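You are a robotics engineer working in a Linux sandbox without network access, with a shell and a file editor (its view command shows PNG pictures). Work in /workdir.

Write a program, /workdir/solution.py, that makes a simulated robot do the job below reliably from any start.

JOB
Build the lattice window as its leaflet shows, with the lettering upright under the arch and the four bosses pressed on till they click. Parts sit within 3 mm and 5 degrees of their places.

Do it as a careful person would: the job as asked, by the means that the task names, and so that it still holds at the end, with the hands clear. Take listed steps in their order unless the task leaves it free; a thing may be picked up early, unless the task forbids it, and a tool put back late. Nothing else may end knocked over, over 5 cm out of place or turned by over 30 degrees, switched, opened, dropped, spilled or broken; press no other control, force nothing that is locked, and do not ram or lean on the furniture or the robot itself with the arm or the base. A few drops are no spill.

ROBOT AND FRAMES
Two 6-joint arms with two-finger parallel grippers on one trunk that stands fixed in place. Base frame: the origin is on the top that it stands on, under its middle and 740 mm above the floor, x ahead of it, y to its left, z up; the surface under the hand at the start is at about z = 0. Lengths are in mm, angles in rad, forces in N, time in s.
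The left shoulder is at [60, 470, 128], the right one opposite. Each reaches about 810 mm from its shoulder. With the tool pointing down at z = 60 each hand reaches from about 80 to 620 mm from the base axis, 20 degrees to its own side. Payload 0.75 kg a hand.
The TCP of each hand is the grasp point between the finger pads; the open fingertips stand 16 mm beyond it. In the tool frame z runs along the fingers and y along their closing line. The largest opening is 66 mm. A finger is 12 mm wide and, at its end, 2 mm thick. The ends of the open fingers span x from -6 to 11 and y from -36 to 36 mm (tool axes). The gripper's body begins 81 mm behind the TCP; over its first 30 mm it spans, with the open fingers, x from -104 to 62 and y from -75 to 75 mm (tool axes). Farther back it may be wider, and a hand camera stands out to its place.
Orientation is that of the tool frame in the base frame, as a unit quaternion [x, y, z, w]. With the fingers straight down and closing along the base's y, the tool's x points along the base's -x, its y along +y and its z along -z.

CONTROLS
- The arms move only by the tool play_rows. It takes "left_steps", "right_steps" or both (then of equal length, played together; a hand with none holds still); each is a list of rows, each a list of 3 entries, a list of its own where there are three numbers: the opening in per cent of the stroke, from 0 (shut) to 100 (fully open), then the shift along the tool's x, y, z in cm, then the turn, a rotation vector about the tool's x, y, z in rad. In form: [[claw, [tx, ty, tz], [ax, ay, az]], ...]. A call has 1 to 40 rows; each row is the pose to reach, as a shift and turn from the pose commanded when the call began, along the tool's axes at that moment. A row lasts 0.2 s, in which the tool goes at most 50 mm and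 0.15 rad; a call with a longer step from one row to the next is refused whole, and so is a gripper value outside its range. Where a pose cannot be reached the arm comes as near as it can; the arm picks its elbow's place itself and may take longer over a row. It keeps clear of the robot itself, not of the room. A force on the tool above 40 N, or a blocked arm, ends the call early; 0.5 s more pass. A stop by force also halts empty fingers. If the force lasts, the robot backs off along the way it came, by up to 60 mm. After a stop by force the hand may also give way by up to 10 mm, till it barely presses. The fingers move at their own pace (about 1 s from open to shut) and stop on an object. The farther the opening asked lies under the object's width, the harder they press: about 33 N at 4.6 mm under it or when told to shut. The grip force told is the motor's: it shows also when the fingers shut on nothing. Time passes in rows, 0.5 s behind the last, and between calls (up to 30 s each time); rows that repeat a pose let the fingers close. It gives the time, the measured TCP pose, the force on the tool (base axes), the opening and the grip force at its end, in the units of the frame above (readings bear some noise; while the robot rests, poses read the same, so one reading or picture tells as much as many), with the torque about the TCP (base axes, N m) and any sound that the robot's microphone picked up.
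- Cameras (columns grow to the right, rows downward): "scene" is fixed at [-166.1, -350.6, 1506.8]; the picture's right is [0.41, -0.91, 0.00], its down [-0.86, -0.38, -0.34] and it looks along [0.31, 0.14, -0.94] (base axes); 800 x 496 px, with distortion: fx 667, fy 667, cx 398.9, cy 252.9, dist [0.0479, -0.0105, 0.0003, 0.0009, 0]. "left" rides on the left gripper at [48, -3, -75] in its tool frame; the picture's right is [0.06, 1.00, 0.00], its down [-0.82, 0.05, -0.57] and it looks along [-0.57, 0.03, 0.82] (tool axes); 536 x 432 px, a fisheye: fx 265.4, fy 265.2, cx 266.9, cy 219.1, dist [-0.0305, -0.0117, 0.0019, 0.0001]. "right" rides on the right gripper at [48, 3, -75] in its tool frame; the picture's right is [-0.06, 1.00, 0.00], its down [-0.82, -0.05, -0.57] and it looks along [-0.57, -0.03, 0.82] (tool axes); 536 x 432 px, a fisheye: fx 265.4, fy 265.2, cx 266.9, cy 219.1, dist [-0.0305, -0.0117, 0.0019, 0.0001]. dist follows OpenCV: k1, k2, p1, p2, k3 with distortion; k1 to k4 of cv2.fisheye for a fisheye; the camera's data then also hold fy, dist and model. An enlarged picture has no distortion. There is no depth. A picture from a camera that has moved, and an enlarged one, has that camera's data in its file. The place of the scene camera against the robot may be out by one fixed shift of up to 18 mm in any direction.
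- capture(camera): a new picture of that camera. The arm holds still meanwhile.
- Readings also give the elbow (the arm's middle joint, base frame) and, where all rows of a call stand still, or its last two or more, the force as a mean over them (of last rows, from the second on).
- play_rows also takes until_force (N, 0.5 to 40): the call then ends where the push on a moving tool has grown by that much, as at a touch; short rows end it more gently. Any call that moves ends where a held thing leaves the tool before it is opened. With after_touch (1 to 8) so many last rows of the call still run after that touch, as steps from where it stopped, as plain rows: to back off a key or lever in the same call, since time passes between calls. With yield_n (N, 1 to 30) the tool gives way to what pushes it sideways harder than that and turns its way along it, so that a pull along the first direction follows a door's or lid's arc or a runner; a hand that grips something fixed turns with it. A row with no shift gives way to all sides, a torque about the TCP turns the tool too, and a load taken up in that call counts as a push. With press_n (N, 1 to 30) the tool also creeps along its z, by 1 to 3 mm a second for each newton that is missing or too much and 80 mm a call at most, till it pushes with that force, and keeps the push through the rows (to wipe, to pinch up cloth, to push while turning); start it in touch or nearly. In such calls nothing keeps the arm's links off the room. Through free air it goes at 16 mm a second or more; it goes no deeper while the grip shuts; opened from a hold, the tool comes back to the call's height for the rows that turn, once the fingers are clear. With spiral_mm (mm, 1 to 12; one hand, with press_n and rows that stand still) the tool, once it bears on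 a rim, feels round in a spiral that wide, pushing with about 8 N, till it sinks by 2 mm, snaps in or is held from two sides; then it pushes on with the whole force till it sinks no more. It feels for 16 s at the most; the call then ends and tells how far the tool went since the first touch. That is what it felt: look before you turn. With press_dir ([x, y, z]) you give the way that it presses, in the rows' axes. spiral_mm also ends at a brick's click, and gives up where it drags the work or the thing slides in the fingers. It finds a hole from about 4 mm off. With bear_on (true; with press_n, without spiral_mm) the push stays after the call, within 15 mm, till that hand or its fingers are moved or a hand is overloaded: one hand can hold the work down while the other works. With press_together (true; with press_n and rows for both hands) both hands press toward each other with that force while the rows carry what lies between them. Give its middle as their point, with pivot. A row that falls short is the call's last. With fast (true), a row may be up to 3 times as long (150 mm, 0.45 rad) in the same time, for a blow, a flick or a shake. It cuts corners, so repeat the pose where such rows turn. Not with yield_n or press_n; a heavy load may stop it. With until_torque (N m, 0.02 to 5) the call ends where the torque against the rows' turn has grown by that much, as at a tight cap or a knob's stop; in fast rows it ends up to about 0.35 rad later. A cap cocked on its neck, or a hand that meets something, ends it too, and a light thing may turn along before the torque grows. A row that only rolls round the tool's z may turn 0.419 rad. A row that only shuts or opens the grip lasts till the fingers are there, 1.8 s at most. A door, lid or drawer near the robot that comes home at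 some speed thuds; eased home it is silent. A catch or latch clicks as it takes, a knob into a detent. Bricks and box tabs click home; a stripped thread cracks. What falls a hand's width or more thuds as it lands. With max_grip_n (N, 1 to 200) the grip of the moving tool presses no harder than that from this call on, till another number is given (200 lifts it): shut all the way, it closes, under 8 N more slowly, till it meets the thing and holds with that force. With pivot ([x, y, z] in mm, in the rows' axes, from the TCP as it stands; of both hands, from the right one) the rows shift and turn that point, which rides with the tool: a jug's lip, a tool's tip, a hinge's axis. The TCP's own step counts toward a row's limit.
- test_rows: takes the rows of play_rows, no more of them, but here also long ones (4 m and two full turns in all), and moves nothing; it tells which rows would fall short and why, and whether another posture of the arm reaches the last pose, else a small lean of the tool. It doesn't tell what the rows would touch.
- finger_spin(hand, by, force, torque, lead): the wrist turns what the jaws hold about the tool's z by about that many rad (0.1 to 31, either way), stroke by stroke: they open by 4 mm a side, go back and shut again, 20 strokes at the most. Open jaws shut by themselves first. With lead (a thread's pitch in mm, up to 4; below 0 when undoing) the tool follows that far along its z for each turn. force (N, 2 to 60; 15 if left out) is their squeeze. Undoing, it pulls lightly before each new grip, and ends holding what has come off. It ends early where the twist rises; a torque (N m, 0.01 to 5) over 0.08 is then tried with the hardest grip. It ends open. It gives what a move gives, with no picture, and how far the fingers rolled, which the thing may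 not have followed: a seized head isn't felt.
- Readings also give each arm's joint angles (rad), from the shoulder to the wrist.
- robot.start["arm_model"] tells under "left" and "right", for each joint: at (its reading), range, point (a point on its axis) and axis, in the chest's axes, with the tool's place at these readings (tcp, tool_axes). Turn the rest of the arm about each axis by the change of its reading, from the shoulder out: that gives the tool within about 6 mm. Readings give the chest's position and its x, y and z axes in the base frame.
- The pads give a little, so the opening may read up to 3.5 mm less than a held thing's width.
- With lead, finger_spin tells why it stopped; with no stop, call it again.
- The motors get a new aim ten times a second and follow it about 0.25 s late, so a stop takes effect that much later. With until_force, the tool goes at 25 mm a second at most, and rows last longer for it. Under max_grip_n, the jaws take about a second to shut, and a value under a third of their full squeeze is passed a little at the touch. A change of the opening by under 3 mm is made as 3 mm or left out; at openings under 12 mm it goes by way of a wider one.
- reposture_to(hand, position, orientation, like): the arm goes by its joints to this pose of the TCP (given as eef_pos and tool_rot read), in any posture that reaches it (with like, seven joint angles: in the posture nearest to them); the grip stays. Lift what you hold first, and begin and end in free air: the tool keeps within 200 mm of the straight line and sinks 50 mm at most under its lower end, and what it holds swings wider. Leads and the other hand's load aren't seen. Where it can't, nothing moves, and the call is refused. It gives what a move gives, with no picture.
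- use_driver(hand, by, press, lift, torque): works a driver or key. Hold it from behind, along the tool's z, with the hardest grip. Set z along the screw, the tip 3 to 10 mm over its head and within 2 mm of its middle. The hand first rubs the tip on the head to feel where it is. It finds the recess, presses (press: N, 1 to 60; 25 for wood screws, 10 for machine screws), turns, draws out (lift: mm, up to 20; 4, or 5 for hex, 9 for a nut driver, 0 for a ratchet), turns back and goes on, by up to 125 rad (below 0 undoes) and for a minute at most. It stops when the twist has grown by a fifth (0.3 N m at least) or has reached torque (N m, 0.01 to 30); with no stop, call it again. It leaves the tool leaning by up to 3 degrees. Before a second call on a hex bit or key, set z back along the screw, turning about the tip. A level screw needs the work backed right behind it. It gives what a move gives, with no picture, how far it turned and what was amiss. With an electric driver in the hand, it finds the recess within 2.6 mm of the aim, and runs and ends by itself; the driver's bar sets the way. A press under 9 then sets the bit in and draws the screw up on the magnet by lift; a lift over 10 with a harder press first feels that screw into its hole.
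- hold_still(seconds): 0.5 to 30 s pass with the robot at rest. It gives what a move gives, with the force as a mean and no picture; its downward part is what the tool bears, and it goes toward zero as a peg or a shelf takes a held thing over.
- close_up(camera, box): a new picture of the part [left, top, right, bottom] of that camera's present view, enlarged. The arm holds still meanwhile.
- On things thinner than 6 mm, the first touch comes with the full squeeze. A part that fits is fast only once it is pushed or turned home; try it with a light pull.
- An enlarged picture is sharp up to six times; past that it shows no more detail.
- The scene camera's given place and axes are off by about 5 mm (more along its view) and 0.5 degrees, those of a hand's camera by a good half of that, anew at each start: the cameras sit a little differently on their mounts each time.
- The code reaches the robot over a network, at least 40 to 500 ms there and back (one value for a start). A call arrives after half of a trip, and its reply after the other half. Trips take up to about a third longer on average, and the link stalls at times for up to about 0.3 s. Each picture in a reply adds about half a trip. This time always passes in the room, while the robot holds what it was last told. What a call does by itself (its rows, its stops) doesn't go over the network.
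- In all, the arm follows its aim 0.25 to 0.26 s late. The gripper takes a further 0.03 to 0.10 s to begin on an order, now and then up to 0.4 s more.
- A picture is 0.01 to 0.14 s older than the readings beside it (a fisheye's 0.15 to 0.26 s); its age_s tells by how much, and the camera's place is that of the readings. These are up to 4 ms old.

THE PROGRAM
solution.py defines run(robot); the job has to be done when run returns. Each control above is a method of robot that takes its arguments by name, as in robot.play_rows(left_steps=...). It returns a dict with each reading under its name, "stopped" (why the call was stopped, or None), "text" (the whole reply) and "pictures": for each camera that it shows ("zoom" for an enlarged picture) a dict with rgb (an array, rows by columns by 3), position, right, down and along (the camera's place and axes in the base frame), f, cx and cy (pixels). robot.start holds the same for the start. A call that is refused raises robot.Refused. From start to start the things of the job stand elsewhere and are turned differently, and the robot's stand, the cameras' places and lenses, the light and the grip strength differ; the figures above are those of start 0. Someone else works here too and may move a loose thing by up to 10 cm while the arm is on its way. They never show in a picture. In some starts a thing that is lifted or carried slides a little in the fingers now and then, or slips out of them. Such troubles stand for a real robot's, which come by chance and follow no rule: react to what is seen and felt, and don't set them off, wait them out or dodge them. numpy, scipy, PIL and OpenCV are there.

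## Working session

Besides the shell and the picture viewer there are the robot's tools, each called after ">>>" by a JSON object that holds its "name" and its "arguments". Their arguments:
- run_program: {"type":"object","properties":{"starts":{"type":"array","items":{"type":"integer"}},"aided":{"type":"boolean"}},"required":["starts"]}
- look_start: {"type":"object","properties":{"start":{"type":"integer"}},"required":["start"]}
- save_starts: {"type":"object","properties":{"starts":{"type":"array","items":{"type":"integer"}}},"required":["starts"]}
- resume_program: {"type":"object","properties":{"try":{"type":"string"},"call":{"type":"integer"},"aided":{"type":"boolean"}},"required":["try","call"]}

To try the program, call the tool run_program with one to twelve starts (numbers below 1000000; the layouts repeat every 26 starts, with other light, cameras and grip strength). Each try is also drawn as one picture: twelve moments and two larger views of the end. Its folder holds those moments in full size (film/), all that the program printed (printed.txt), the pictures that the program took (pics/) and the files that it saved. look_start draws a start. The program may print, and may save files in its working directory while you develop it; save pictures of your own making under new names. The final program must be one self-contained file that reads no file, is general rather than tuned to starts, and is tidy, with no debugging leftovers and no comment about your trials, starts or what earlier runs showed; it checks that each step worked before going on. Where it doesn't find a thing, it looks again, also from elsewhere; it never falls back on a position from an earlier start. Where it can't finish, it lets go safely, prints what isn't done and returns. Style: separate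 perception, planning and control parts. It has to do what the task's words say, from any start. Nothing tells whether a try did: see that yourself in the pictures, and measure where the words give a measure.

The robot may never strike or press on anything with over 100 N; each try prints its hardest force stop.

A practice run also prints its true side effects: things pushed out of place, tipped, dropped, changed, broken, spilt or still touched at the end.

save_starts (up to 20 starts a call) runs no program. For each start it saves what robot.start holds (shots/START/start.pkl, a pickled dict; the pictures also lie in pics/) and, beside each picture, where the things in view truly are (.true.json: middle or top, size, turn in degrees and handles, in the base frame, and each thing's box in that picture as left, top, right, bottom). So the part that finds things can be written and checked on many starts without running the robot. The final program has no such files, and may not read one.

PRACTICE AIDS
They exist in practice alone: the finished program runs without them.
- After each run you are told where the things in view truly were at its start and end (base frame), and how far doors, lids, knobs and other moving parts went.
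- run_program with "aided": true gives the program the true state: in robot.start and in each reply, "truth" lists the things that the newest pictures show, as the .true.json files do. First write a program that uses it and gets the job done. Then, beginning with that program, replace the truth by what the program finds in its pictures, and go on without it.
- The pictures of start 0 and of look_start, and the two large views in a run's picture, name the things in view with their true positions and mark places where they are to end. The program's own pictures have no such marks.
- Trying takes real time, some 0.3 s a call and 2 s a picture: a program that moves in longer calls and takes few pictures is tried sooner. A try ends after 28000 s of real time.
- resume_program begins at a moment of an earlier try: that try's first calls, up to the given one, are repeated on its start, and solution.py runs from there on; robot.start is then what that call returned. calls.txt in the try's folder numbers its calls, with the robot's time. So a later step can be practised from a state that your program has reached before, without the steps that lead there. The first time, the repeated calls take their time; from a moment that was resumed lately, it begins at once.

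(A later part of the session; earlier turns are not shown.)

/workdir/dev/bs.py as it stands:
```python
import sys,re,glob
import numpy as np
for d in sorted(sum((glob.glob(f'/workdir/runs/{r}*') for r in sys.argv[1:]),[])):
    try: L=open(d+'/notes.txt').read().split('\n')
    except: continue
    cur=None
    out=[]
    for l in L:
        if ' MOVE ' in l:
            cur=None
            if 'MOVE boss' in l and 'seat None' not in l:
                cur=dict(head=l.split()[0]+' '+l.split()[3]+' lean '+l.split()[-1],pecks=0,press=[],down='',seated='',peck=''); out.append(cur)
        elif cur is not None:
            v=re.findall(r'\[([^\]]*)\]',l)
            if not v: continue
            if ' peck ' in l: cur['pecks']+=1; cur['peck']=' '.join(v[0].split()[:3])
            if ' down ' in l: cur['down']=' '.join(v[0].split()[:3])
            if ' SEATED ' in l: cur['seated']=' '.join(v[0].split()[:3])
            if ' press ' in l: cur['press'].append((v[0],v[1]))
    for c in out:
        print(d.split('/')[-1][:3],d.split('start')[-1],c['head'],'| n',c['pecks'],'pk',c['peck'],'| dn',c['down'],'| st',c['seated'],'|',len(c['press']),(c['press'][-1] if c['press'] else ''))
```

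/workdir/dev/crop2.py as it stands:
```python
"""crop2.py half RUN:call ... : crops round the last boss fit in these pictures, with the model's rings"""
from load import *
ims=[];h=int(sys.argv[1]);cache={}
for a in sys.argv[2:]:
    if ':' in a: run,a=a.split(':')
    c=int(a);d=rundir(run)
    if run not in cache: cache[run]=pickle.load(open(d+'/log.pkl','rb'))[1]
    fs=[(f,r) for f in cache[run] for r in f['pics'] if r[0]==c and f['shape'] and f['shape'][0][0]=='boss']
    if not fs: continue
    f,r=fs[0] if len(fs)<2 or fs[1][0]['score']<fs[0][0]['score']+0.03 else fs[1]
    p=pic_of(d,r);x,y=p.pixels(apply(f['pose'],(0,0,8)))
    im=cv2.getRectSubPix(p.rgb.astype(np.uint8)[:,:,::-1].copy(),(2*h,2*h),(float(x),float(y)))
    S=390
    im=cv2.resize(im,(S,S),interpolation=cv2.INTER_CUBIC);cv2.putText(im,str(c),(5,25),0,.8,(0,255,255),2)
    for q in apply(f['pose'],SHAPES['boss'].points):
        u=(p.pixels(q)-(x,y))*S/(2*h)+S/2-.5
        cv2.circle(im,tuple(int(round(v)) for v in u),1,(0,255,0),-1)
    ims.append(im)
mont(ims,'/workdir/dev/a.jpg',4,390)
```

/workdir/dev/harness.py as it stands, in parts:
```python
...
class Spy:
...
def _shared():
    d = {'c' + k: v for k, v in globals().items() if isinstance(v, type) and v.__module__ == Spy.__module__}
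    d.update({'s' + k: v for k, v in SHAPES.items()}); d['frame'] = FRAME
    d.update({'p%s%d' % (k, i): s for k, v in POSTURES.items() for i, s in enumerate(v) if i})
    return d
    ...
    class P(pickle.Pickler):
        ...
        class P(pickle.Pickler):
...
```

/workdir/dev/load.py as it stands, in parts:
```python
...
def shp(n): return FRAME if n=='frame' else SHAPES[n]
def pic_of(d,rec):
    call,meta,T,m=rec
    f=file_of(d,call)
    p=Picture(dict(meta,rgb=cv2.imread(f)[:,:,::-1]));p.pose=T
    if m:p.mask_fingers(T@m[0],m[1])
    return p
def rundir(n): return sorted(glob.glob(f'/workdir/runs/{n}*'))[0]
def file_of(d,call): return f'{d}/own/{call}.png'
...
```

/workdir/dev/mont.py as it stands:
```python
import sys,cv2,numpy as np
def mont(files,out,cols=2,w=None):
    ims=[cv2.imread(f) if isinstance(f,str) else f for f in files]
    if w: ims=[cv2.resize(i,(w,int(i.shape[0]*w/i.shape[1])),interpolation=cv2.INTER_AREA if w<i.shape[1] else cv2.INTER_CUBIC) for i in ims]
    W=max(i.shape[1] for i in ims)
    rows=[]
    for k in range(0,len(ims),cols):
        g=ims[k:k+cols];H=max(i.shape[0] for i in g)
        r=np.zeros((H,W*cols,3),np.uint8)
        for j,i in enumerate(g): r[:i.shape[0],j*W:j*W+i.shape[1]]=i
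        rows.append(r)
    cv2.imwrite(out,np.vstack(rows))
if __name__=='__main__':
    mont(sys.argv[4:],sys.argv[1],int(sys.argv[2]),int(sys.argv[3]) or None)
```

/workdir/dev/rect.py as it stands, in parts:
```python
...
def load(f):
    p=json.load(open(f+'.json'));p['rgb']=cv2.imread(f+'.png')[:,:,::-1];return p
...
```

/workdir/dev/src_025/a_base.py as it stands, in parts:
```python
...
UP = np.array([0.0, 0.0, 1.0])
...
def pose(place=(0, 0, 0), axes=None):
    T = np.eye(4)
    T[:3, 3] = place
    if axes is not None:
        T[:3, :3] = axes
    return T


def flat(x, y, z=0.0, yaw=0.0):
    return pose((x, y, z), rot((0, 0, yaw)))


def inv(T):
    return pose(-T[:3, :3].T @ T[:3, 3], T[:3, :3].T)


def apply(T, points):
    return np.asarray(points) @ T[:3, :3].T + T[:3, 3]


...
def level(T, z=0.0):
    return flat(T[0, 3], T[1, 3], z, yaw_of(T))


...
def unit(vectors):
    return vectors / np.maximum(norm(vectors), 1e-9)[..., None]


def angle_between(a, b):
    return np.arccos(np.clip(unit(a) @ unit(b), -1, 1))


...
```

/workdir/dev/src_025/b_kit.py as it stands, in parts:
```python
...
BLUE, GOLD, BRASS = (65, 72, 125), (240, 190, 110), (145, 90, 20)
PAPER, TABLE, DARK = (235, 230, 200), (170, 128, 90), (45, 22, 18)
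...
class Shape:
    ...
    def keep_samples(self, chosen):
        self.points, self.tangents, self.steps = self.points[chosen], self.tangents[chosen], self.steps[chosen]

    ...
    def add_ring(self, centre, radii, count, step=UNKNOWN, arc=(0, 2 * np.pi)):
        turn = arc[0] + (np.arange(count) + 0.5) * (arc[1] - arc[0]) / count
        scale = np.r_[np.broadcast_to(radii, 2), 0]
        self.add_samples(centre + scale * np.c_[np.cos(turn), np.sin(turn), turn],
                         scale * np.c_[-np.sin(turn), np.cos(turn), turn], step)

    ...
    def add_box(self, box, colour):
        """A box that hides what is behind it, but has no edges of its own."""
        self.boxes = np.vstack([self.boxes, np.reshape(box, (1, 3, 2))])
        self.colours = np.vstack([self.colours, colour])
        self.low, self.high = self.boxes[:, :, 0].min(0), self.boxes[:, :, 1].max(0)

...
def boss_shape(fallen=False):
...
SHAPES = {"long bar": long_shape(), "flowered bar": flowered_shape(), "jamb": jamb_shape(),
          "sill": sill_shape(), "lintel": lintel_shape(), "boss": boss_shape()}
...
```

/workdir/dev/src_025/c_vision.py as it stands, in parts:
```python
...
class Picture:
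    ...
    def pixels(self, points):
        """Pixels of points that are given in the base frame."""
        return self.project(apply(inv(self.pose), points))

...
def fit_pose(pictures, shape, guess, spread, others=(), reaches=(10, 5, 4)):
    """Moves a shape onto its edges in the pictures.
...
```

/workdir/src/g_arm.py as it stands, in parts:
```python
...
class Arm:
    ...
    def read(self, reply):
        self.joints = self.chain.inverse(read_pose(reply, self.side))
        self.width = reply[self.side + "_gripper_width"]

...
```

View /workdir/dev/a.jpg

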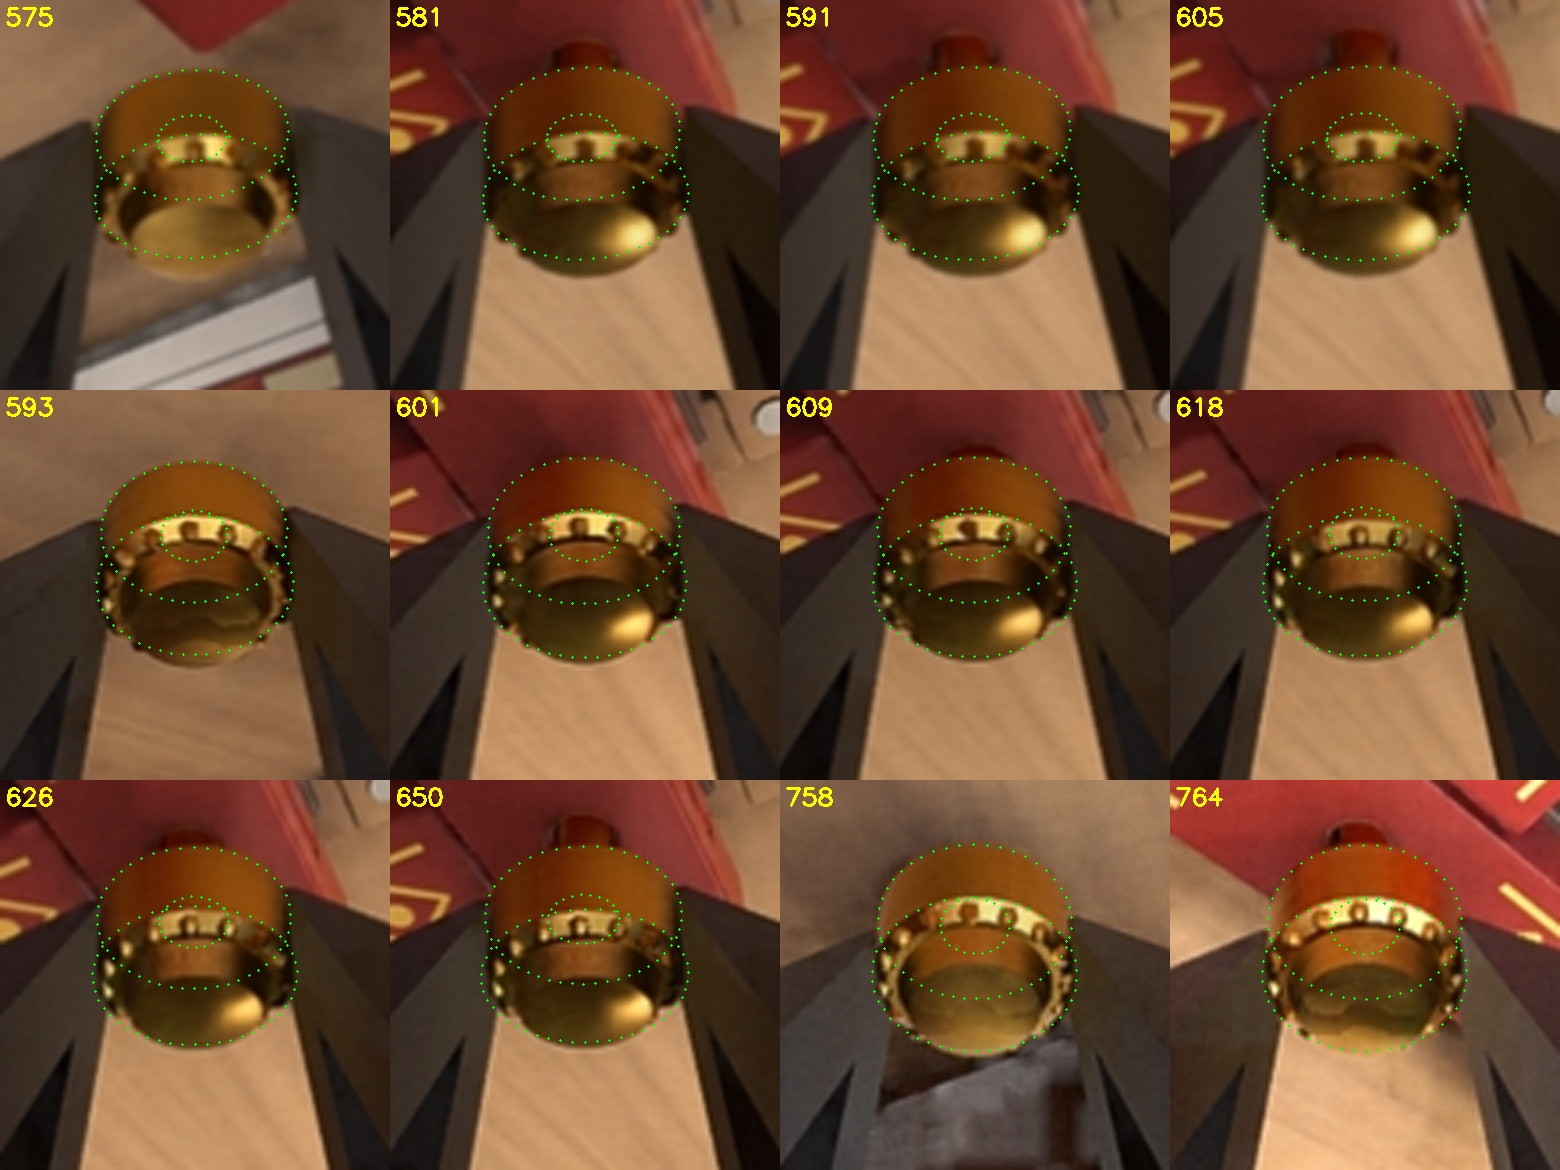

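```bash
cd /workdir
python3 - <<'EOF'
import json,glob
f=sorted(glob.glob('/workdir/shots/3/pics/*scene*.true.json'))[0]
d=json.load(open(f))
L=d if isinstance(d,list) else d.get('things',d)
for t in L:
    if 'boss' in t['name'] or 'frame' in t['name']: print(t)
EOF
sed -n 110,250p src/c_vision.py; sed -n 1,108p src/b_kit.py
```

```text
{'name': 'corner boss', 'centre': [430.0, -342.0, 8.0], 'size': [23.0, 23.0, 16.0], 'yaw': -110.0, 'tilt': 0, 'foot_top_z': [0.0, 16.0], 'box': [485, 291, 495, 301]}
{'name': 'corner boss', 'centre': [472.0, -159.0, 8.0], 'size': [23.0, 23.0, 16.0], 'yaw': 54.0, 'tilt': 0, 'foot_top_z': [0.0, 16.0]}
{'name': 'corner boss', 'centre': [490.0, -495.0, 8.0], 'size': [23.0, 23.0, 16.0], 'yaw': 86.0, 'tilt': 0, 'foot_top_z': [0.0, 16.0], 'box': [553, 318, 564, 329]}
{'name': 'corner boss', 'centre': [486.0, -541.0, 8.0], 'size': [23.0, 23.0, 16.0], 'yaw': -173.0, 'tilt': 0, 'foot_top_z': [0.0, 16.0], 'box': [568, 334, 580, 345]}
{'name': 'window frame', 'centre': [320.0, -100.0, 24.0], 'size': [234.0, 196.0, 47.0], 'yaw': -90.0, 'tilt': 0, 'foot_top_z': [0.0, 47.0], 'box': [319, 206, 447, 320]}
        reach[rays[nearer]] = entry[each, box][nearer]
        colour[rays[nearer]] = (shape.colours[box] * light[:, None])[nearer]
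    return reach, colour


class EdgeProbe:
    """How strong an edge the picture shows along short lines across a body's visible edges."""

    STEP = 0.5

    def __init__(self, picture, shape, T, others, reach):
        self.picture, self.reach = picture, reach
        eye = picture.pose[:3, 3]
        points, tangents, steps, weights = shape.edges(apply(inv(T), eye))
        self.index = np.flatnonzero(picture.shows(picture.pixels(apply(T, points))))
        bodies = shape.bodies(T) + list(others)
        spots = apply(T, points[self.index])
        self.index = self.index[(1 - cast(eye, spots, bodies)[0]) * norm(spots - eye) < 0.6]
        self.points = points[self.index]
        self.count = len(self.index)
        if not self.count:
            return
        spots, tangents, steps = apply(T, self.points), tangents[self.index] @ T[:3, :3].T, steps[self.index]
        self.origin = picture.pixels(spots)
        along = unit(picture.pixels(spots + 0.1 * tangents) - self.origin)
        self.across = np.c_[along[:, 1], -along[:, 0]]

        pixel = unit(np.cross(tangents, spots - eye)) * norm(spots - eye)[:, None] / picture.focal[0]
        beside = (spots + np.array([0.3, -0.3, 2.5, -2.5])[:, None, None] * pixel).reshape(-1, 3)
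        left, right, far_left, far_right = cast(eye, beside, bodies)[1].reshape(4, -1, 3)
        crowded = np.isnan(steps[:, 0]) & (norm(left - far_left) + norm(right - far_right) > 5)
        steps = np.where(np.isnan(steps), left - right, steps) @ (STRETCH - 0.7 * BRIGHTNESS)
        self.weight = np.where(crowded, 0.15, 1.0) * weights[self.index]

        self.offsets = np.arange(-reach - self.STEP, reach + 1.5 * self.STEP, self.STEP)
        lines = self.origin[:, None] + self.offsets[:, None] * self.across[:, None]
        colours = sum(picture.sample(lines + k * along[:, None]) for k in (-1, 0, 1)) / 3
        slope = (colours[:, 2:] - colours[:, :-2]) / (2 * self.STEP)
        self.offsets = self.offsets[1:-1]
        agreement = (unit(slope) * unit(steps)[:, None]).sum(-1)
        self.strength = norm(slope) * np.where(norm(steps)[:, None] > 30, np.clip(3 * agreement + 0.3, 0, 1), 1)
        self.strength *= picture.shows(lines[:, 1:-1])
        faint = 3.5 + 0.02 * norm(colours).mean(1, keepdims=True)
        inner = self.strength[:, 1:-1]
        self.rows, columns = np.nonzero((inner > self.strength[:, :-2]) & (inner >= self.strength[:, 2:])
                                        & (inner > 0.5 * faint))
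        before, peak, after = (self.strength[self.rows, columns + k] for k in range(3))
        self.peaks = self.offsets[columns + 1] + self.STEP * (before - after) / (2 * (before - 2 * peak + after))
        self.merit = peak ** 2 / (peak ** 2 + (1.5 * faint[self.rows, 0]) ** 2)

    def travel(self, T):
        """How far each edge point lies across its line when the body has the pose T."""
        return ((self.picture.pixels(apply(T, self.points)) - self.origin) * self.across).sum(1)

    def jacobian(self, T):
        here = self.travel(T)
        sizes = np.array([0.05] * 3 + [5e-4] * 3)
        return np.array([(self.travel(T @ motion(step)) - here) for step in np.diag(sizes)]).T / sizes

    def support(self, blur):
        """For each line and each offset along it, the merit of an edge within about blur pixels."""
        table = np.zeros((self.count, len(self.offsets)), np.float32)
        if len(self.rows):
            bumps = self.merit[:, None] * np.exp(-0.5 * ((self.offsets - self.peaks[:, None]) / blur) ** 2)
            first = np.flatnonzero(np.diff(self.rows, prepend=-1))
            table[self.rows[first]] = np.maximum.reduceat(bumps, first)
        table[:, [0, -1]] = 0
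        return table * np.sqrt(self.weight)[:, None]

    def match(self, travel, blur):
        """For each line, the way from travel to the edge nearby, and how far to trust that."""
        miss = self.peaks - travel[self.rows]
        pull = self.merit * np.exp(-0.5 * (miss / blur) ** 2)
        total = np.bincount(self.rows, pull ** 2, self.count) + 1e-9
        return np.bincount(self.rows, pull ** 2 * miss, self.count) / total, np.minimum(np.sqrt(total), 1)


class Fit:
    """A body's pose, the share of its edges that were found, and what the edges tell of the pose."""

    def __init__(self, T, score=0.0, count=0, information=None):
        self.pose, self.score, self.count = T, score, count
        self.information = np.zeros((6, 6)) if information is None else information


TRIALS = np.random.default_rng(0).standard_normal((1500, 12))


def fit_pose(pictures, shape, guess, spread, others=(), reaches=(10, 5, 4)):
    """Moves a shape onto its edges in the pictures.

    The columns of spread are the twists, in the shape's own axes, by which guess may be off.
    """
    spread = np.diag(spread) if np.ndim(spread) == 1 else spread
    size = spread.shape[1]
    state, fit = np.zeros(size), Fit(guess)
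    for reach in reaches:
        T = guess @ motion(spread @ state)
        probes = [p for p in (EdgeProbe(picture, shape, T, others, reach) for picture in pictures) if p.count]
        if sum(p.count for p in probes) < 8:
            return Fit(guess)
        slopes = np.vstack([p.jacobian(T) for p in probes])
        J = slopes @ spread
        weight = np.concatenate([p.weight for p in probes])
        splits = np.cumsum([p.count for p in probes])[:-1]
        change = np.zeros(size)
        if reach > 6:
            change = search_edges(probes, J, state, reach)
        for blur in (2.5, 2.0, 1.5, 1.2, 1.0, 1.0) if reach > 4 else (1.2, 1.0, 0.8, 0.8):
            matches = [p.match(part, blur) for p, part in zip(probes, np.split(J @ change, splits))]
            miss, trust = np.concatenate(matches, axis=1)
            weighted = J.T * trust * weight / blur ** 2
            change += np.linalg.solve(weighted @ J + np.eye(size), weighted @ miss - state - change)
        state = state + change
        fit = Fit(guess @ motion(spread @ state), trust @ weight / weight.sum(), weight.sum(),
                  slopes.T * trust * weight @ slopes)
    return fit


def fit_along(pictures, shape, guess, spread, others, reaches, shifts):
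    """The best of the fits that begin at these shifts along a part, where its long edges tell nothing."""
    return first_unless_beaten([fit_pose(pictures, shape, guess @ flat(x, 0), spread, others, reaches) for x in shifts])


def first_unless_beaten(fits, margin=0.02):
    return max(fits, key=lambda fit: fit.score + (margin if fit is fits[0] else 0))


def search_edges(probes, J, state, reach):
    """Tries many changes of a pose at once, in ever smaller clouds, for the one that meets most edges."""
    change = np.zeros(J.shape[1])
    lines = np.arange(0, len(J), 1 + len(J) // 400)
    for scale, blur in ((1.0, reach / 4), (0.4, reach / 7), (0.15, 1.2)):
        table = np.vstack([p.support(blur) for p in probes])
        trials = np.vstack([change, change + scale * TRIALS[:, :len(change)]])
        columns = np.rint((trials @ J[lines].T + reach) / EdgeProbe.STEP).astype(int)
        merit = table[lines, np.clip(columns, 0, table.shape[1] - 1)].mean(1)
        change = trials[np.argmax(merit - 0.003 * ((trials + state) ** 2).sum(1))]
    return change


# ======================================================================================
# The kit: shapes of the parts (origin in the middle of the underside, x along the part)
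# ======================================================================================

PINE, RED, WALNUT = (200, 148, 80), (160, 50, 50), (110, 72, 62)
BLUE, GOLD, BRASS = (65, 72, 125), (240, 190, 110), (145, 90, 20)
PAPER, TABLE, DARK = (235, 230, 200), (170, 128, 90), (45, 22, 18)

HEIGHT, LAP, NOTCH = 16.0, 7.8, 13.6
ROWS, COLUMNS = (-38.0, 0.0, 38.0), (-57.0, -19.0, 19.0, 57.0)
PIN_X, PIN_Y = 103.0, 84.0
PANE_TOP, FRAME_TOP, PIN_TOP = 6.0, 22.0, 47.0
PINS = list(itertools.product((-PIN_X, PIN_X), (-PIN_Y, PIN_Y)))
LABEL, LETTERING = (42.0, 9.0), "WITH THANKS"
UNKNOWN = (np.nan,) * 3


class Shape:
    """A solid made of boxes, with sample points on every edge that a picture can show.

    Its hull is a few coarser boxes to keep clear of.
    """

    SPACING = 2.0
    place = np.eye(4)

    def __init__(self, boxes, colour):
        self.boxes = np.array(boxes, float).reshape(-1, 3, 2)
        self.colours = np.tile(np.array(colour, float), (len(self.boxes), 1))
        self.points, self.tangents, self.steps = np.zeros((3, 0, 3))
        self.posts = []
        self.low, self.high = self.boxes[:, :, 0].min(0), self.boxes[:, :, 1].max(0)
        self.hull = self.boxes

    def add_samples(self, points, tangents, step):
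        """step is the colour on the edge's left, seen from above, less that on its right."""
        self.points = np.vstack([self.points, points])
        self.tangents = np.vstack([self.tangents, np.broadcast_to(unit(tangents), points.shape)])
        self.steps = np.vstack([self.steps, np.broadcast_to(step, points.shape)])

    def keep_samples(self, chosen):
        self.points, self.tangents, self.steps = self.points[chosen], self.tangents[chosen], self.steps[chosen]

    def add_line(self, a, b, step=UNKNOWN):
        a, b = np.array(a, float), np.array(b, float)
        length = norm(b - a) - 2
        count = max(1, round(length / self.SPACING))
        along = 1 + (np.arange(count) + 0.5) * length / count
        self.add_samples(a + along[:, None] * unit(b - a), b - a, step)

    def add_ring(self, centre, radii, count, step=UNKNOWN, arc=(0, 2 * np.pi)):
        turn = arc[0] + (np.arange(count) + 0.5) * (arc[1] - arc[0]) / count
        scale = np.r_[np.broadcast_to(radii, 2), 0]
        self.add_samples(centre + scale * np.c_[np.cos(turn), np.sin(turn), turn],
                         scale * np.c_[-np.sin(turn), np.cos(turn), turn], step)

    def add_patch(self, corners, z, step):
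        for a, b in zip(corners, corners[1:] + corners[:1]):
            self.add_line((*a, z), (*b, z), step)

    def add_box(self, box, colour):
        """A box that hides what is behind it, but has no edges of its own."""
        self.boxes = np.vstack([self.boxes, np.reshape(box, (1, 3, 2))])
        self.colours = np.vstack([self.colours, colour])
        self.low, self.high = self.boxes[:, :, 0].min(0), self.boxes[:, :, 1].max(0)

    def with_box_edges(self):
        """Samples the outer edges of the union of the boxes."""
        cuts = [np.unique(self.boxes[:, k].round(4)) for k in range(3)]
        cells = np.stack(np.meshgrid(*[(c[1:] + c[:-1]) / 2 for c in cuts], indexing="ij"), -1)[..., None, :]
        full = np.pad(((cells > self.boxes[:, :, 0]) & (cells < self.boxes[:, :, 1])).all(-1).any(-1), 1)
        for axis in range(3):
            order = [axis, (axis + 1) % 3, (axis + 2) % 3]
            grid = full.transpose(order).astype(int)
            edge = grid[:, :-1, :-1] + grid[:, 1:, :-1] + grid[:, :-1, 1:] + grid[:, 1:, 1:] == 1
            for j, k in np.argwhere(edge.any(0)):
                for ends in np.flatnonzero(np.diff(edge[:, j, k])).reshape(-1, 2):
                    line = np.zeros((2, 3))
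                    line[:, order] = [(cuts[axis][i], cuts[order[1]][j], cuts[order[2]][k]) for i in ends]
                    self.add_line(*line)
        self.hull = np.array([np.c_[self.low, self.high]])
        return self

    @cached_property
    def inner_points(self):
        """Points that are spread through the solid."""
        (body, T), = self.bodies(np.eye(4))
        points = np.random.default_rng(0).uniform(body.low + 2, body.high - 2, (120, 1, 3))
        inside = ((points > body.boxes[:, :, 0]) & (points < body.boxes[:, :, 1])).all(-1).any(-1)
        return apply(T, points[inside, 0])

    def edges(self, eye):
        """Points, tangents, colour steps and weights, with the outlines of round posts as seen from eye."""
        points, tangents, steps = [self.points], [self.tangents], [self.steps]
        for x, y, radius, foot, top in self.posts:
            bearing = np.arctan2(eye[1] - y, eye[0] - x)
            spread = np.arccos(min(1.0, radius / max(np.hypot(eye[0] - x, eye[1] - y), 1e-6)))
            z = np.arange(foot + 1, top, 1.5)
            for turn in (bearing - spread, bearing + spread):
                points.append((x + radius * np.cos(turn), y + radius * np.sin(turn), 0) + z[:, None] * UP)
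                tangents.append(np.tile(UP, (len(z), 1)))
                steps.append(np.zeros((len(z), 3)))
        points = np.vstack(points)
        return points, np.vstack(tangents), np.vstack(steps), np.ones(len(points))

    def bodies(self, T):
        return [(self, T)]
```

```bash
cd /workdir/dev && cat load.py && cat > bd.py <<'EOF'
"""collect held-boss pictures with the pose at the grasp"""
from load import *
import glob,re
out=[]
for d in sorted(glob.glob('/workdir/runs/019_*')+glob.glob('/workdir/runs/025_*')+glob.glob('/workdir/runs/021_*')+glob.glob('/workdir/runs/01[2-7]_*')):
    try: L,F=pickle.load(open(d+'/log.pkl','rb'))
    except Exception: continue
    N=open(d+'/notes.txt').read().split('\n'); boss=False; g=None
    for l in N:
        w=l.split()
        if not w or not w[0].isdigit(): continue
        c=int(w[0])
        if ' MOVE ' in l: boss='MOVE boss' in l; g=None
        elif boss and ' width ' in l:
            e=[e for e in L if e['call']==c]
            pf=[f for f in F if f['pics'][0][0]<c and f['shape'] and f['shape'][0][0]=='boss']
            if e and pf and abs(pf[-1]['shape'][0][1]-np.eye(4)).max()<1e-6: g=dict(run=d,tool=e[0]['tool'],part=level(pf[-1]['pose']),width=e[0]['width'],pics=[],pecks=[]); out.append(g)
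        elif g and ' held ' in l and 'TEXT' not in l:
            f=[f for f in F if f['pics'][0][0]==c and f['shape'] and f['shape'][0][0]=='boss']
            if f: g['pics'].append((f[0]['pics'][0],f[0]['others'],len(g['pecks'])))
        elif g and ' peck ' in l: g['pecks'].append(np.array(re.findall(r'\[([^\]]*)\]',l)[0].split(),float))
pickle.dump(out,open('bd.pkl','wb'));print(len(out),sum(len(g['pics']) for g in out))
EOF
python3 bd.py
```

```text
import sys,glob,pickle,time,json,os
sys.path.insert(0,'/workdir/dev')
from mont import mont
for f in sorted(glob.glob('/workdir/src/*.py'))+['/workdir/dev/harness.py']: exec(compile(open(f).read(),f,'exec'))
np.set_printoptions(precision=2,suppress=True,linewidth=220)
def draw(pic,items,scale=2,others=()):
    im=cv2.resize(np.clip(pic.rgb*(0.6+0.4*pic.usable[...,None]),0,255).astype(np.uint8)[:,:,::-1],None,fx=scale,fy=scale,interpolation=cv2.INTER_CUBIC)
    for i,(sh,T) in enumerate(items):
        p=EdgeProbe(pic,sh,T,list(others)+[b for j,b in enumerate(items) if j!=i],4)
        if not p.count:continue
        m,t=p.match(np.zeros(p.count),1.)
        for o,tt,w in zip(p.origin,t,p.weight):
            c=(0,255,0) if tt>.45 else (255,0,255)
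            if w<.2:c=(255,255,0)
            x,y=np.rint((o+.5)*scale-.5).astype(int);im[y:y+2,x:x+2]=c
    return im
def truth_of(s):
    th={}
    for f in glob.glob(f'/workdir/shots/{s}/pics/*.true.json'):
        for t in json.load(open(f))['things']: th[(t['name'],tuple(t['centre']))]=t
    return list(th.values())
class Fake:
    Refused=KeyError
    def __init__(s,n): s.start=pickle.load(open(f'/workdir/shots/{n}/start.pkl','rb'));s.start['truth']=truth_of(n)
def shp(n): return FRAME if n=='frame' else SHAPES[n]
def pic_of(d,rec):
    call,meta,T,m=rec
    f=file_of(d,call)
    p=Picture(dict(meta,rgb=cv2.imread(f)[:,:,::-1]));p.pose=T
    if m:p.mask_fingers(T@m[0],m[1])
    return p
def rundir(n): return sorted(glob.glob(f'/workdir/runs/{n}*'))[0]
def file_of(d,call): return f'{d}/own/{call}.png'
if os.path.exists('/workdir/dev/a.jpg'): os.remove('/workdir/dev/a.jpg')
99 302
```

```bash
cd /workdir/dev && cat > be.py <<'EOF'
from load import *
G=pickle.load(open('bd.pkl','rb'))
def cases(near=True,pecks=0):
    for gi,g in enumerate(G):
        for k,(r,others,n) in enumerate(g['pics']):
            if n>pecks: continue
            if (r[1].get('model') is None)!=near: continue
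            if not os.path.exists(file_of(g['run'],r[0])): continue
            p=pic_of(g['run'],r); tool=r[2]@r[3][0]
            load=inv(g['tool'])@g['part']; load[1,3]=0
            T=tool@load
            fwd=T[:3,:3].T@tool[:3,0]; T=T@flat(0,0,0,np.arctan2(fwd[1],fwd[0]))
            yield gi,k,p,T,tool,[(shp(a),b) for a,b in others]
if __name__=='__main__':
    acc={}
    for gi,k,p,T,tool,others in cases():
        f=fit_pose([p],SHAPES['boss'],T,[2,1,.01,1e-4,1e-4,1e-4],others,(20,10,5,4))
        if f.score<.6: continue
        lean=round(float(angle_between(-tool[:3,2],T[:3,2]))/.135)
        # canonical view: plane through the boss facing the eye
        eye=apply(inv(f.pose),p.pose[:3,3]); c=np.array([0,0,8.]); n=unit(eye-c); u=unit(np.cross(UP,n)); v=np.cross(n,u)
        s=np.arange(-15,15,.05); P=c+s[None,:,None]*u-s[:,None,None]*v
        px=p.pixels(apply(f.pose,P.reshape(-1,3))).reshape(len(s),len(s),2).astype(np.float32)
        im=cv2.remap(p.rgb.astype(np.float32),px[...,0],px[...,1],cv2.INTER_CUBIC)
        b=cv2.GaussianBlur(im,(0,0),2); gr=np.sqrt(sum(x**2 for x in np.gradient(b,axis=(0,1))).sum(2))
        acc.setdefault(lean,[]).append((im,gr,eye))
    ims=[];ims2=[]
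    for lean in sorted(acc):
        a=acc[lean]; eye=np.mean([x[2] for x in a],0); print(lean,len(a),eye)
        if len(a)<8: continue
        ims.append(np.mean([x[0] for x in a],0)[:,:,::-1].clip(0,255).astype(np.uint8))
        g=np.mean([np.sqrt(x[1]) for x in a],0); g=cv2.cvtColor((g/g.max()*255).astype(np.uint8),8)
        for t in range(0,600,20): g[t,295:305]=(0,0,255); g[295:305,t]=(0,0,255)
        ims2.append(g)
    mont(ims+ims2,'a.jpg',len(ims),600)
EOF
python3 be.py
```

```text
0 121 [44.47 -0.35 93.91]
1 20 [58.17 -1.24 87.46]
2 22 [68.05 -1.09 78.92]
3 22 [76.57 -0.15 70.75]
```

View /workdir/dev/a.jpg

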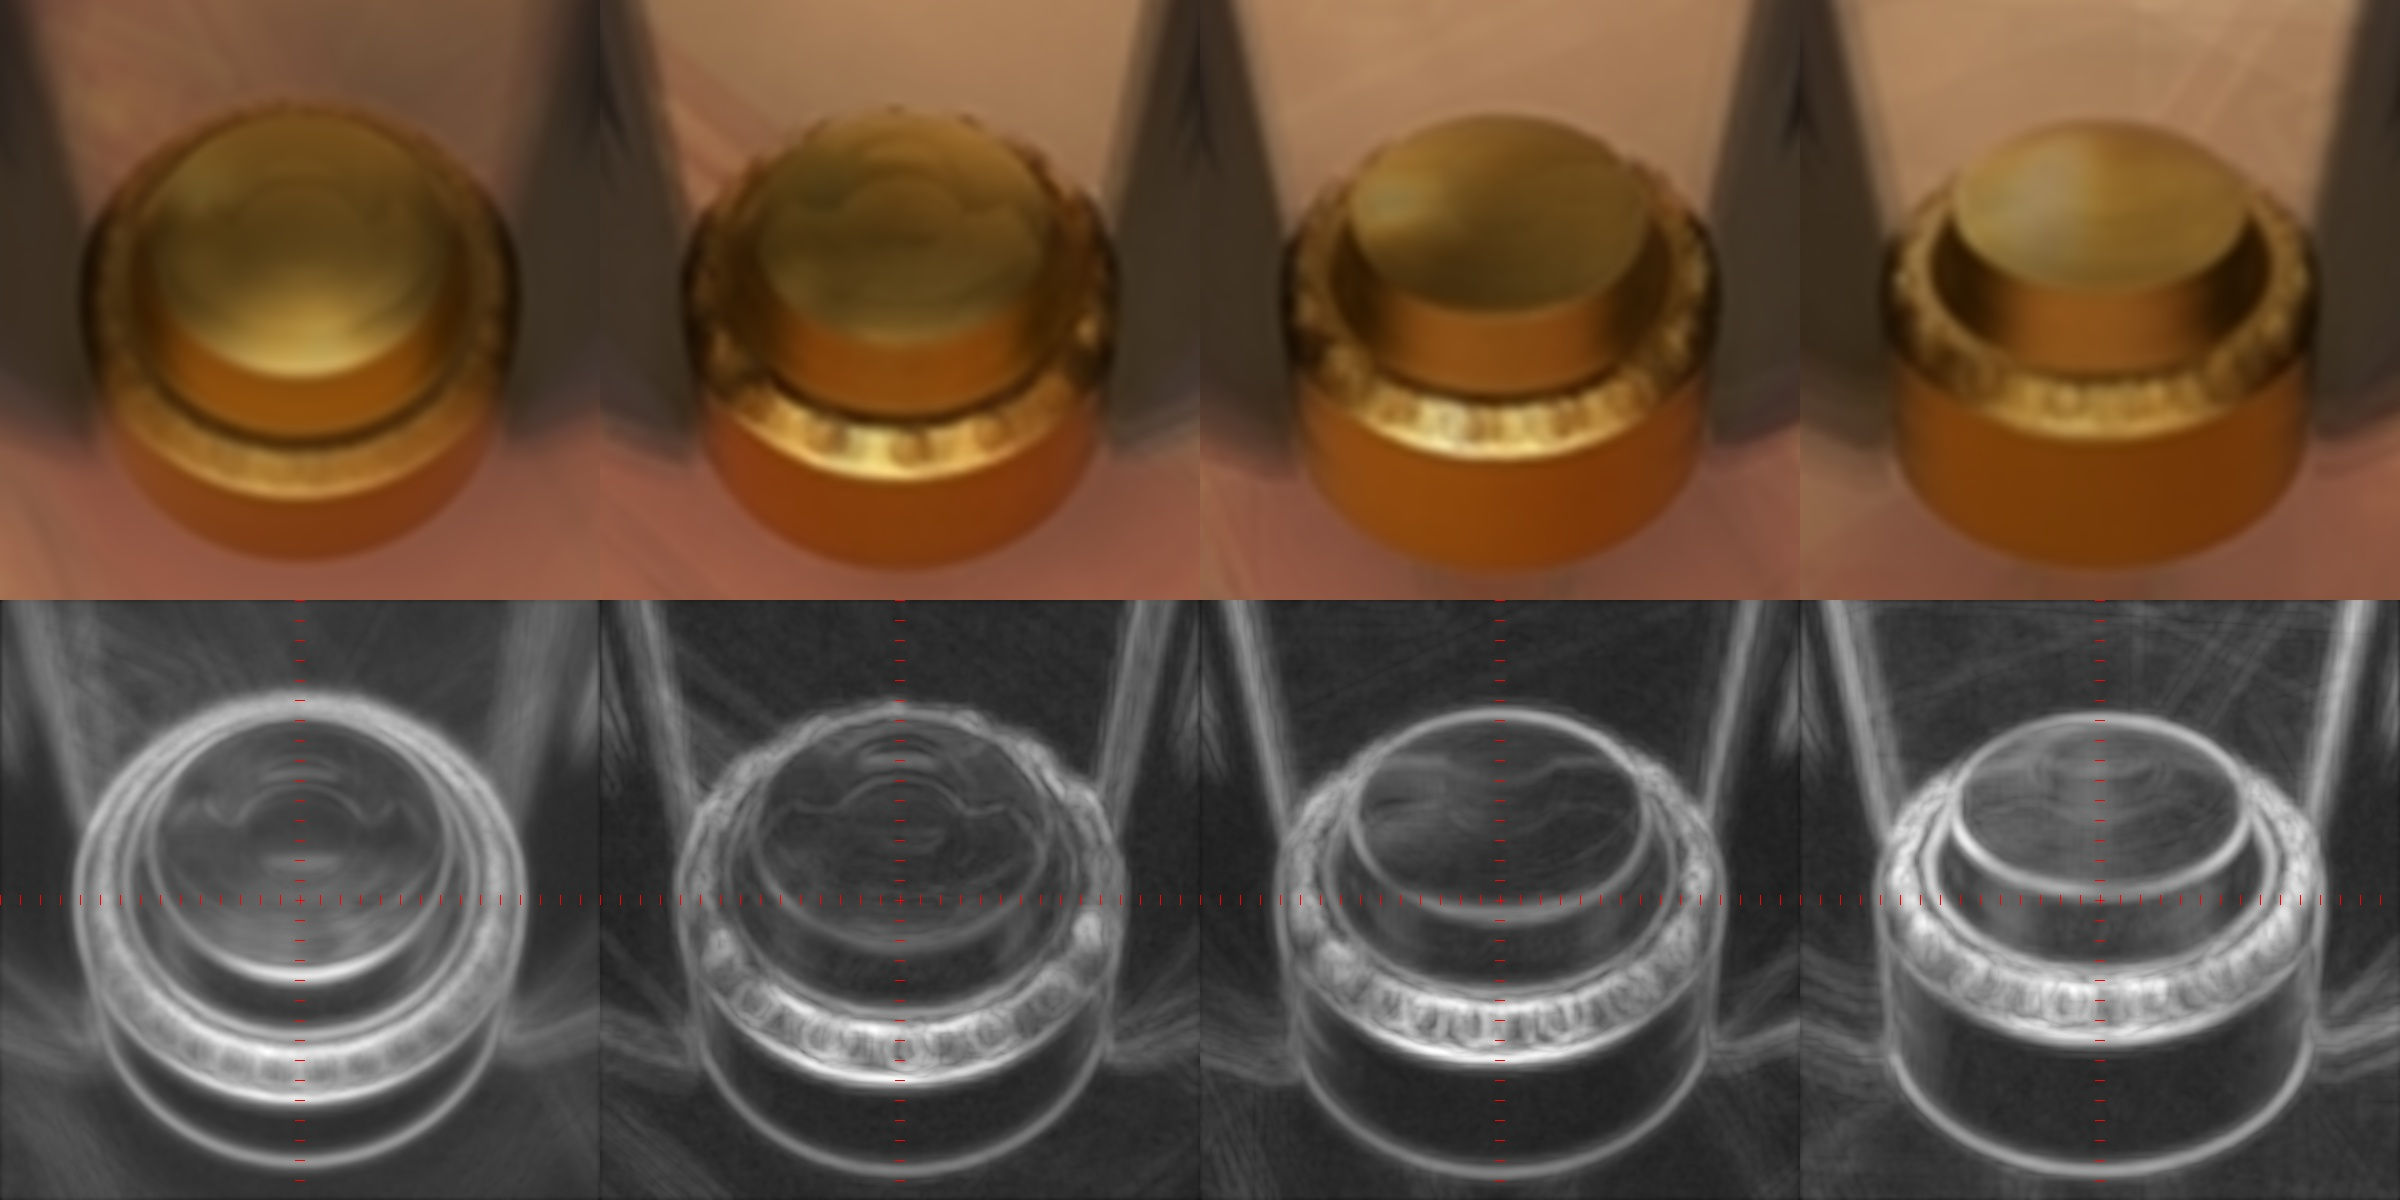

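```bash
cd /workdir/dev && cat > bf.py <<'EOF'
from be import *
def model(R=10.95,sh=9.,R2=None,cap=None,foot=None,posts=True,front=False,n=40):
    s=boss_shape(); s.keep_samples(np.zeros(len(s.points),bool))
    s.add_ring((0,0,.2),R,48,np.subtract(BRASS,TABLE))
    if front: s.add_ring((0,0,sh),R2 or R,20,(0,0,0),(-1.2,1.2))
    else: s.add_ring((0,0,sh),R2 or R,48,(0,0,0))
    if cap: s.add_ring((0,0,cap[1]),cap[0],n,(0,0,0))
    if foot: s.add_ring((0,0,foot[1]),foot[0],30,(0,0,0))
    s.posts=[(0,0,R,0,sh)] if posts else []
    if cap:
        s.boxes=s.boxes[:-1]; s.colours=s.colours[:-1]
        for a in np.radians((20,45,70)): x,y=6.8*np.cos(a),6.8*np.sin(a); s.add_box((-x,x,-y,y,0,cap[1]),BRASS)
    return s
M={'old':SHAPES['boss'],'cap':model(cap=(6.95,14.3)),'cap front':model(cap=(6.95,14.3),front=True),'cap foot':model(cap=(6.95,14.3),foot=(8.6,10.6)),'cap11':model(11,cap=(7,14.3),front=True)}
if __name__=='__main__':
  for near in (True,False):
    res={k:[] for k in M}
    for gi,k,p,T,tool,others in cases(near):
        for name,s in M.items():
            f=fit_pose([p],s,T,[2,1,.01,1e-4,1e-4,1e-4],others,(20,10,5,4)); a=f.pose
            e=unit(apply(inv(T),p.pose[:3,3])); S=np.c_[np.diag([1,1,.01,1e-4,1e-4,1e-4]),np.r_[3*e,0,0,0]]
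            f=fit_pose([p],s,f.pose,S,others,(5,4,4))
            res[name].append((gi,k,f.score,*(inv(T)@f.pose)[:3,3],*(inv(T)@a)[:2,3]))
    for name,r in res.items():
        r=np.array(r); z=r[:,5]; ok=abs(z)<6
        d=[np.diff(r[r[:,0]==g,5])[0] for g in set(r[:,0]) if (r[:,0]==g).sum()>1] or [0]
        print(near,name,len(r),'score %.2f'%r[:,2].mean(),'z mean %.2f sd %.2f'%(z[ok].mean(),z[ok].std()),np.percentile(z,[1,5,50,95,99]),'repeat %.2f %.2f'%(np.mean(d),np.std(d)/1.41),'x',np.percentile(r[:,6],[1,5,50,95,99]))
EOF
python3 bf.py
```

```text
True old 190 score 0.78 z mean 0.28 sd 1.07 [-2.32 -1.67  0.37  1.59  3.64] repeat 0.00 0.90 x [-2.15 -0.69  0.04  0.66  1.16]
True cap 190 score 0.73 z mean 0.18 sd 0.65 [-1.32 -0.88  0.23  1.07  1.75] repeat -0.02 0.49 x [-3.02 -0.66  0.1   0.71  1.47]
True cap front 190 score 0.74 z mean 0.17 sd 0.83 [-1.77 -0.93  0.04  1.66  3.33] repeat -0.24 0.67 x [-0.95 -0.66  0.1   0.7   1.21]
True cap foot 190 score 0.70 z mean 0.22 sd 0.62 [-1.25 -0.8   0.28  1.04  1.89] repeat -0.05 0.49 x [-3.62 -0.7   0.04  0.65  1.19]
True cap11 190 score 0.74 z mean -0.11 sd 0.77 [-1.92 -1.15 -0.24  1.42  2.05] repeat -0.28 0.70 x [-1.01 -0.7   0.06  0.65  1.14]
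False old 78 score 0.69 z mean 0.40 sd 0.80 [-1.7  -1.25  0.51  1.52  2.03] repeat 0.00 0.00 x [-2.94 -0.56  0.12  0.72  1.36]
False cap 78 score 0.67 z mean 0.08 sd 0.56 [-1.22 -0.94  0.12  0.95  1.2 ] repeat 0.00 0.00 x [-1.13 -0.5   0.21  0.77  1.45]
False cap front 78 score 0.68 z mean -0.11 sd 0.79 [-2.14 -0.98 -0.24  1.58  2.29] repeat 0.00 0.00 x [-2.01 -0.53  0.21  0.79  1.42]
False cap foot 78 score 0.64 z mean 0.07 sd 0.59 [-1.27 -0.88  0.05  1.    1.44] repeat 0.00 0.00 x [-1.14 -0.53  0.16  0.74  1.4 ]
False cap11 78 score 0.68 z mean -0.39 sd 0.82 [-2.51 -1.26 -0.54  1.21  2.17] repeat 0.00 0.00 x [-2.05 -0.57  0.16  0.74  1.36]
```

```bash
cd /workdir/dev && cat > bg.py <<'EOF'
from bf import *
s=M['cap']
for near in (True,False):
  for gi,k,p,T,tool,others in cases(near):
    f=fit_pose([p],s,T,[2,1,.01,1e-4,1e-4,1e-4],others,(20,10,5,4)); d=(inv(T)@f.pose)[:3,3]
    if abs(d[0])>1.2 or f.score<.58:
        alt=[fit_pose([p],s,T@flat(x,0),[.7,1,.5,1e-4,1e-4,1e-4],others,(5,4)) for x in (-3,-1.5,0,1.5,3)]
        print(near,G[gi]['run'][-11:],G[gi]['pics'][k][0][0],'%.2f'%f.score,d[:2],[('%.1f %.2f'%((inv(T)@a.pose)[0,3],a.score)) for a in alt])
EOF
python3 bg.py
```

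```text
True 019_start27 576 0.67 [ 1.21 -0.38] ['-2.5 0.26', '-1.1 0.37', '0.8 0.74', '0.9 0.73', '2.7 0.29']
True 019_start28 1083 0.74 [ 1.45 -0.19] ['-2.9 0.16', '-0.5 0.23', '1.0 0.75', '1.3 0.76', '1.6 0.74']
True 019_start28 1090 0.71 [ 1.59 -0.11] ['-2.8 0.13', '0.3 0.41', '1.0 0.70', '1.3 0.71', '1.6 0.71']
True 019_start36 848 0.26 [-3.54  0.51] ['-3.3 0.27', '-1.1 0.17', '-0.6 0.19', '1.8 0.18', '2.0 0.17']
True 019_start36 852 0.29 [-3.26  1.48] ['-3.3 0.27', '-1.3 0.18', '-0.7 0.17', '1.8 0.18', '2.0 0.18']
True 019_start36 974 0.33 [-2.99  0.13] ['-2.8 0.33', '-2.4 0.31', '-0.4 0.21', '0.9 0.15', '2.8 0.25']
True 019_start36 984 0.21 [2.94 3.47] ['-4.4 0.28', '-1.2 0.20', '-0.7 0.23', '1.1 0.17', '3.4 0.19']
False 019_start27 573 0.60 [ 1.38 -0.34] ['-2.2 0.21', '-1.1 0.25', '0.9 0.67', '1.0 0.66', '1.1 0.60']
False 019_start28 1086 0.71 [ 1.68 -0.08] ['-2.6 0.16', '-1.5 0.17', '1.1 0.73', '1.4 0.72', '1.7 0.71']
False 019_start36 979 0.28 [-2.97  0.11] ['-3.0 0.27', '-2.4 0.27', '-0.3 0.17', '1.1 0.18', '2.8 0.23']
False /021_start5 1027 0.56 [ 0.55 -0.21] ['-2.7 0.35', '-1.5 0.29', '0.6 0.57', '0.7 0.56', '3.7 0.30']
False 025_start43 577 0.55 [ 0.55 -0.02] ['-2.9 0.34', '-1.6 0.27', '0.5 0.55', '0.6 0.55', '3.6 0.31']
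False 025_start43 617 0.73 [1.34 0.15] ['-2.6 0.16', '0.3 0.77', '0.5 0.78', '0.7 0.77', '1.0 0.75']
```

```bash
cd /workdir/dev && cat > ckfind.py <<'EOF'
"""ckfind.py RUN call : the checkpoint file"""
from load import *
d=_shared(); d['robot']=None
class U(pickle.Unpickler):
    def persistent_load(s,k): return d[k]
L,_=pickle.load(open(rundir(sys.argv[1])+'/log.pkl','rb')); c=int(sys.argv[2])
e=[e for e in L if e['call']<c][-1]
for f in sorted(glob.glob('/workdir/dev/ck/*.pkl'),key=os.path.getmtime)[::-1]:
    try: b,n=U(open(f,'rb')).load()
    except Exception as x: continue
    if n==c and abs(b.crew.arms[e['side']].joints-e['q']).max()<1e-6: print(f); break
EOF
python3 ckfind.py 025_start41 746; python3 ckfind.py 025_start39 565;  python3 ckfind.py 025_start42 583; grep -n "MOVE" ../runs/025_start38/notes.txt; du -sh ck ../runs; df -h /workdir | tail -1
```

```text
38:75 MOVE long bar right 0.13 seat 2 from [101.9 70.4] to [355.4 -92.5] grip 0.00 0.00
57:106 MOVE long bar left 1.65 seat 0 from [279.3 177.4] to [279.4 -92.8] grip 0.00 0.28
99:156 MOVE long bar left 2.63 seat 1 from [222.3 211.6] to [317.4 -92.6] grip 38.00 0.15
31M	ck
5.1G	../runs
/dev/vda        252G  6.8G   75G   9% /Traceback (most recent call last):
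  File "/workdir/dev/ckfind.py", line 3, in <module>
    d=_shared(); d['robot']=None
      ^^^^^^^
NameError: name '_shared' is not defined
Traceback (most recent call last):
  File "/workdir/dev/ckfind.py", line 3, in <module>
    d=_shared(); d['robot']=None
      ^^^^^^^
NameError: name '_shared' is not defined
Traceback (most recent call last):
  File "/workdir/dev/ckfind.py", line 3, in <module>
    d=_shared(); d['robot']=None
      ^^^^^^^
NameError: name '_shared' is not defined
```

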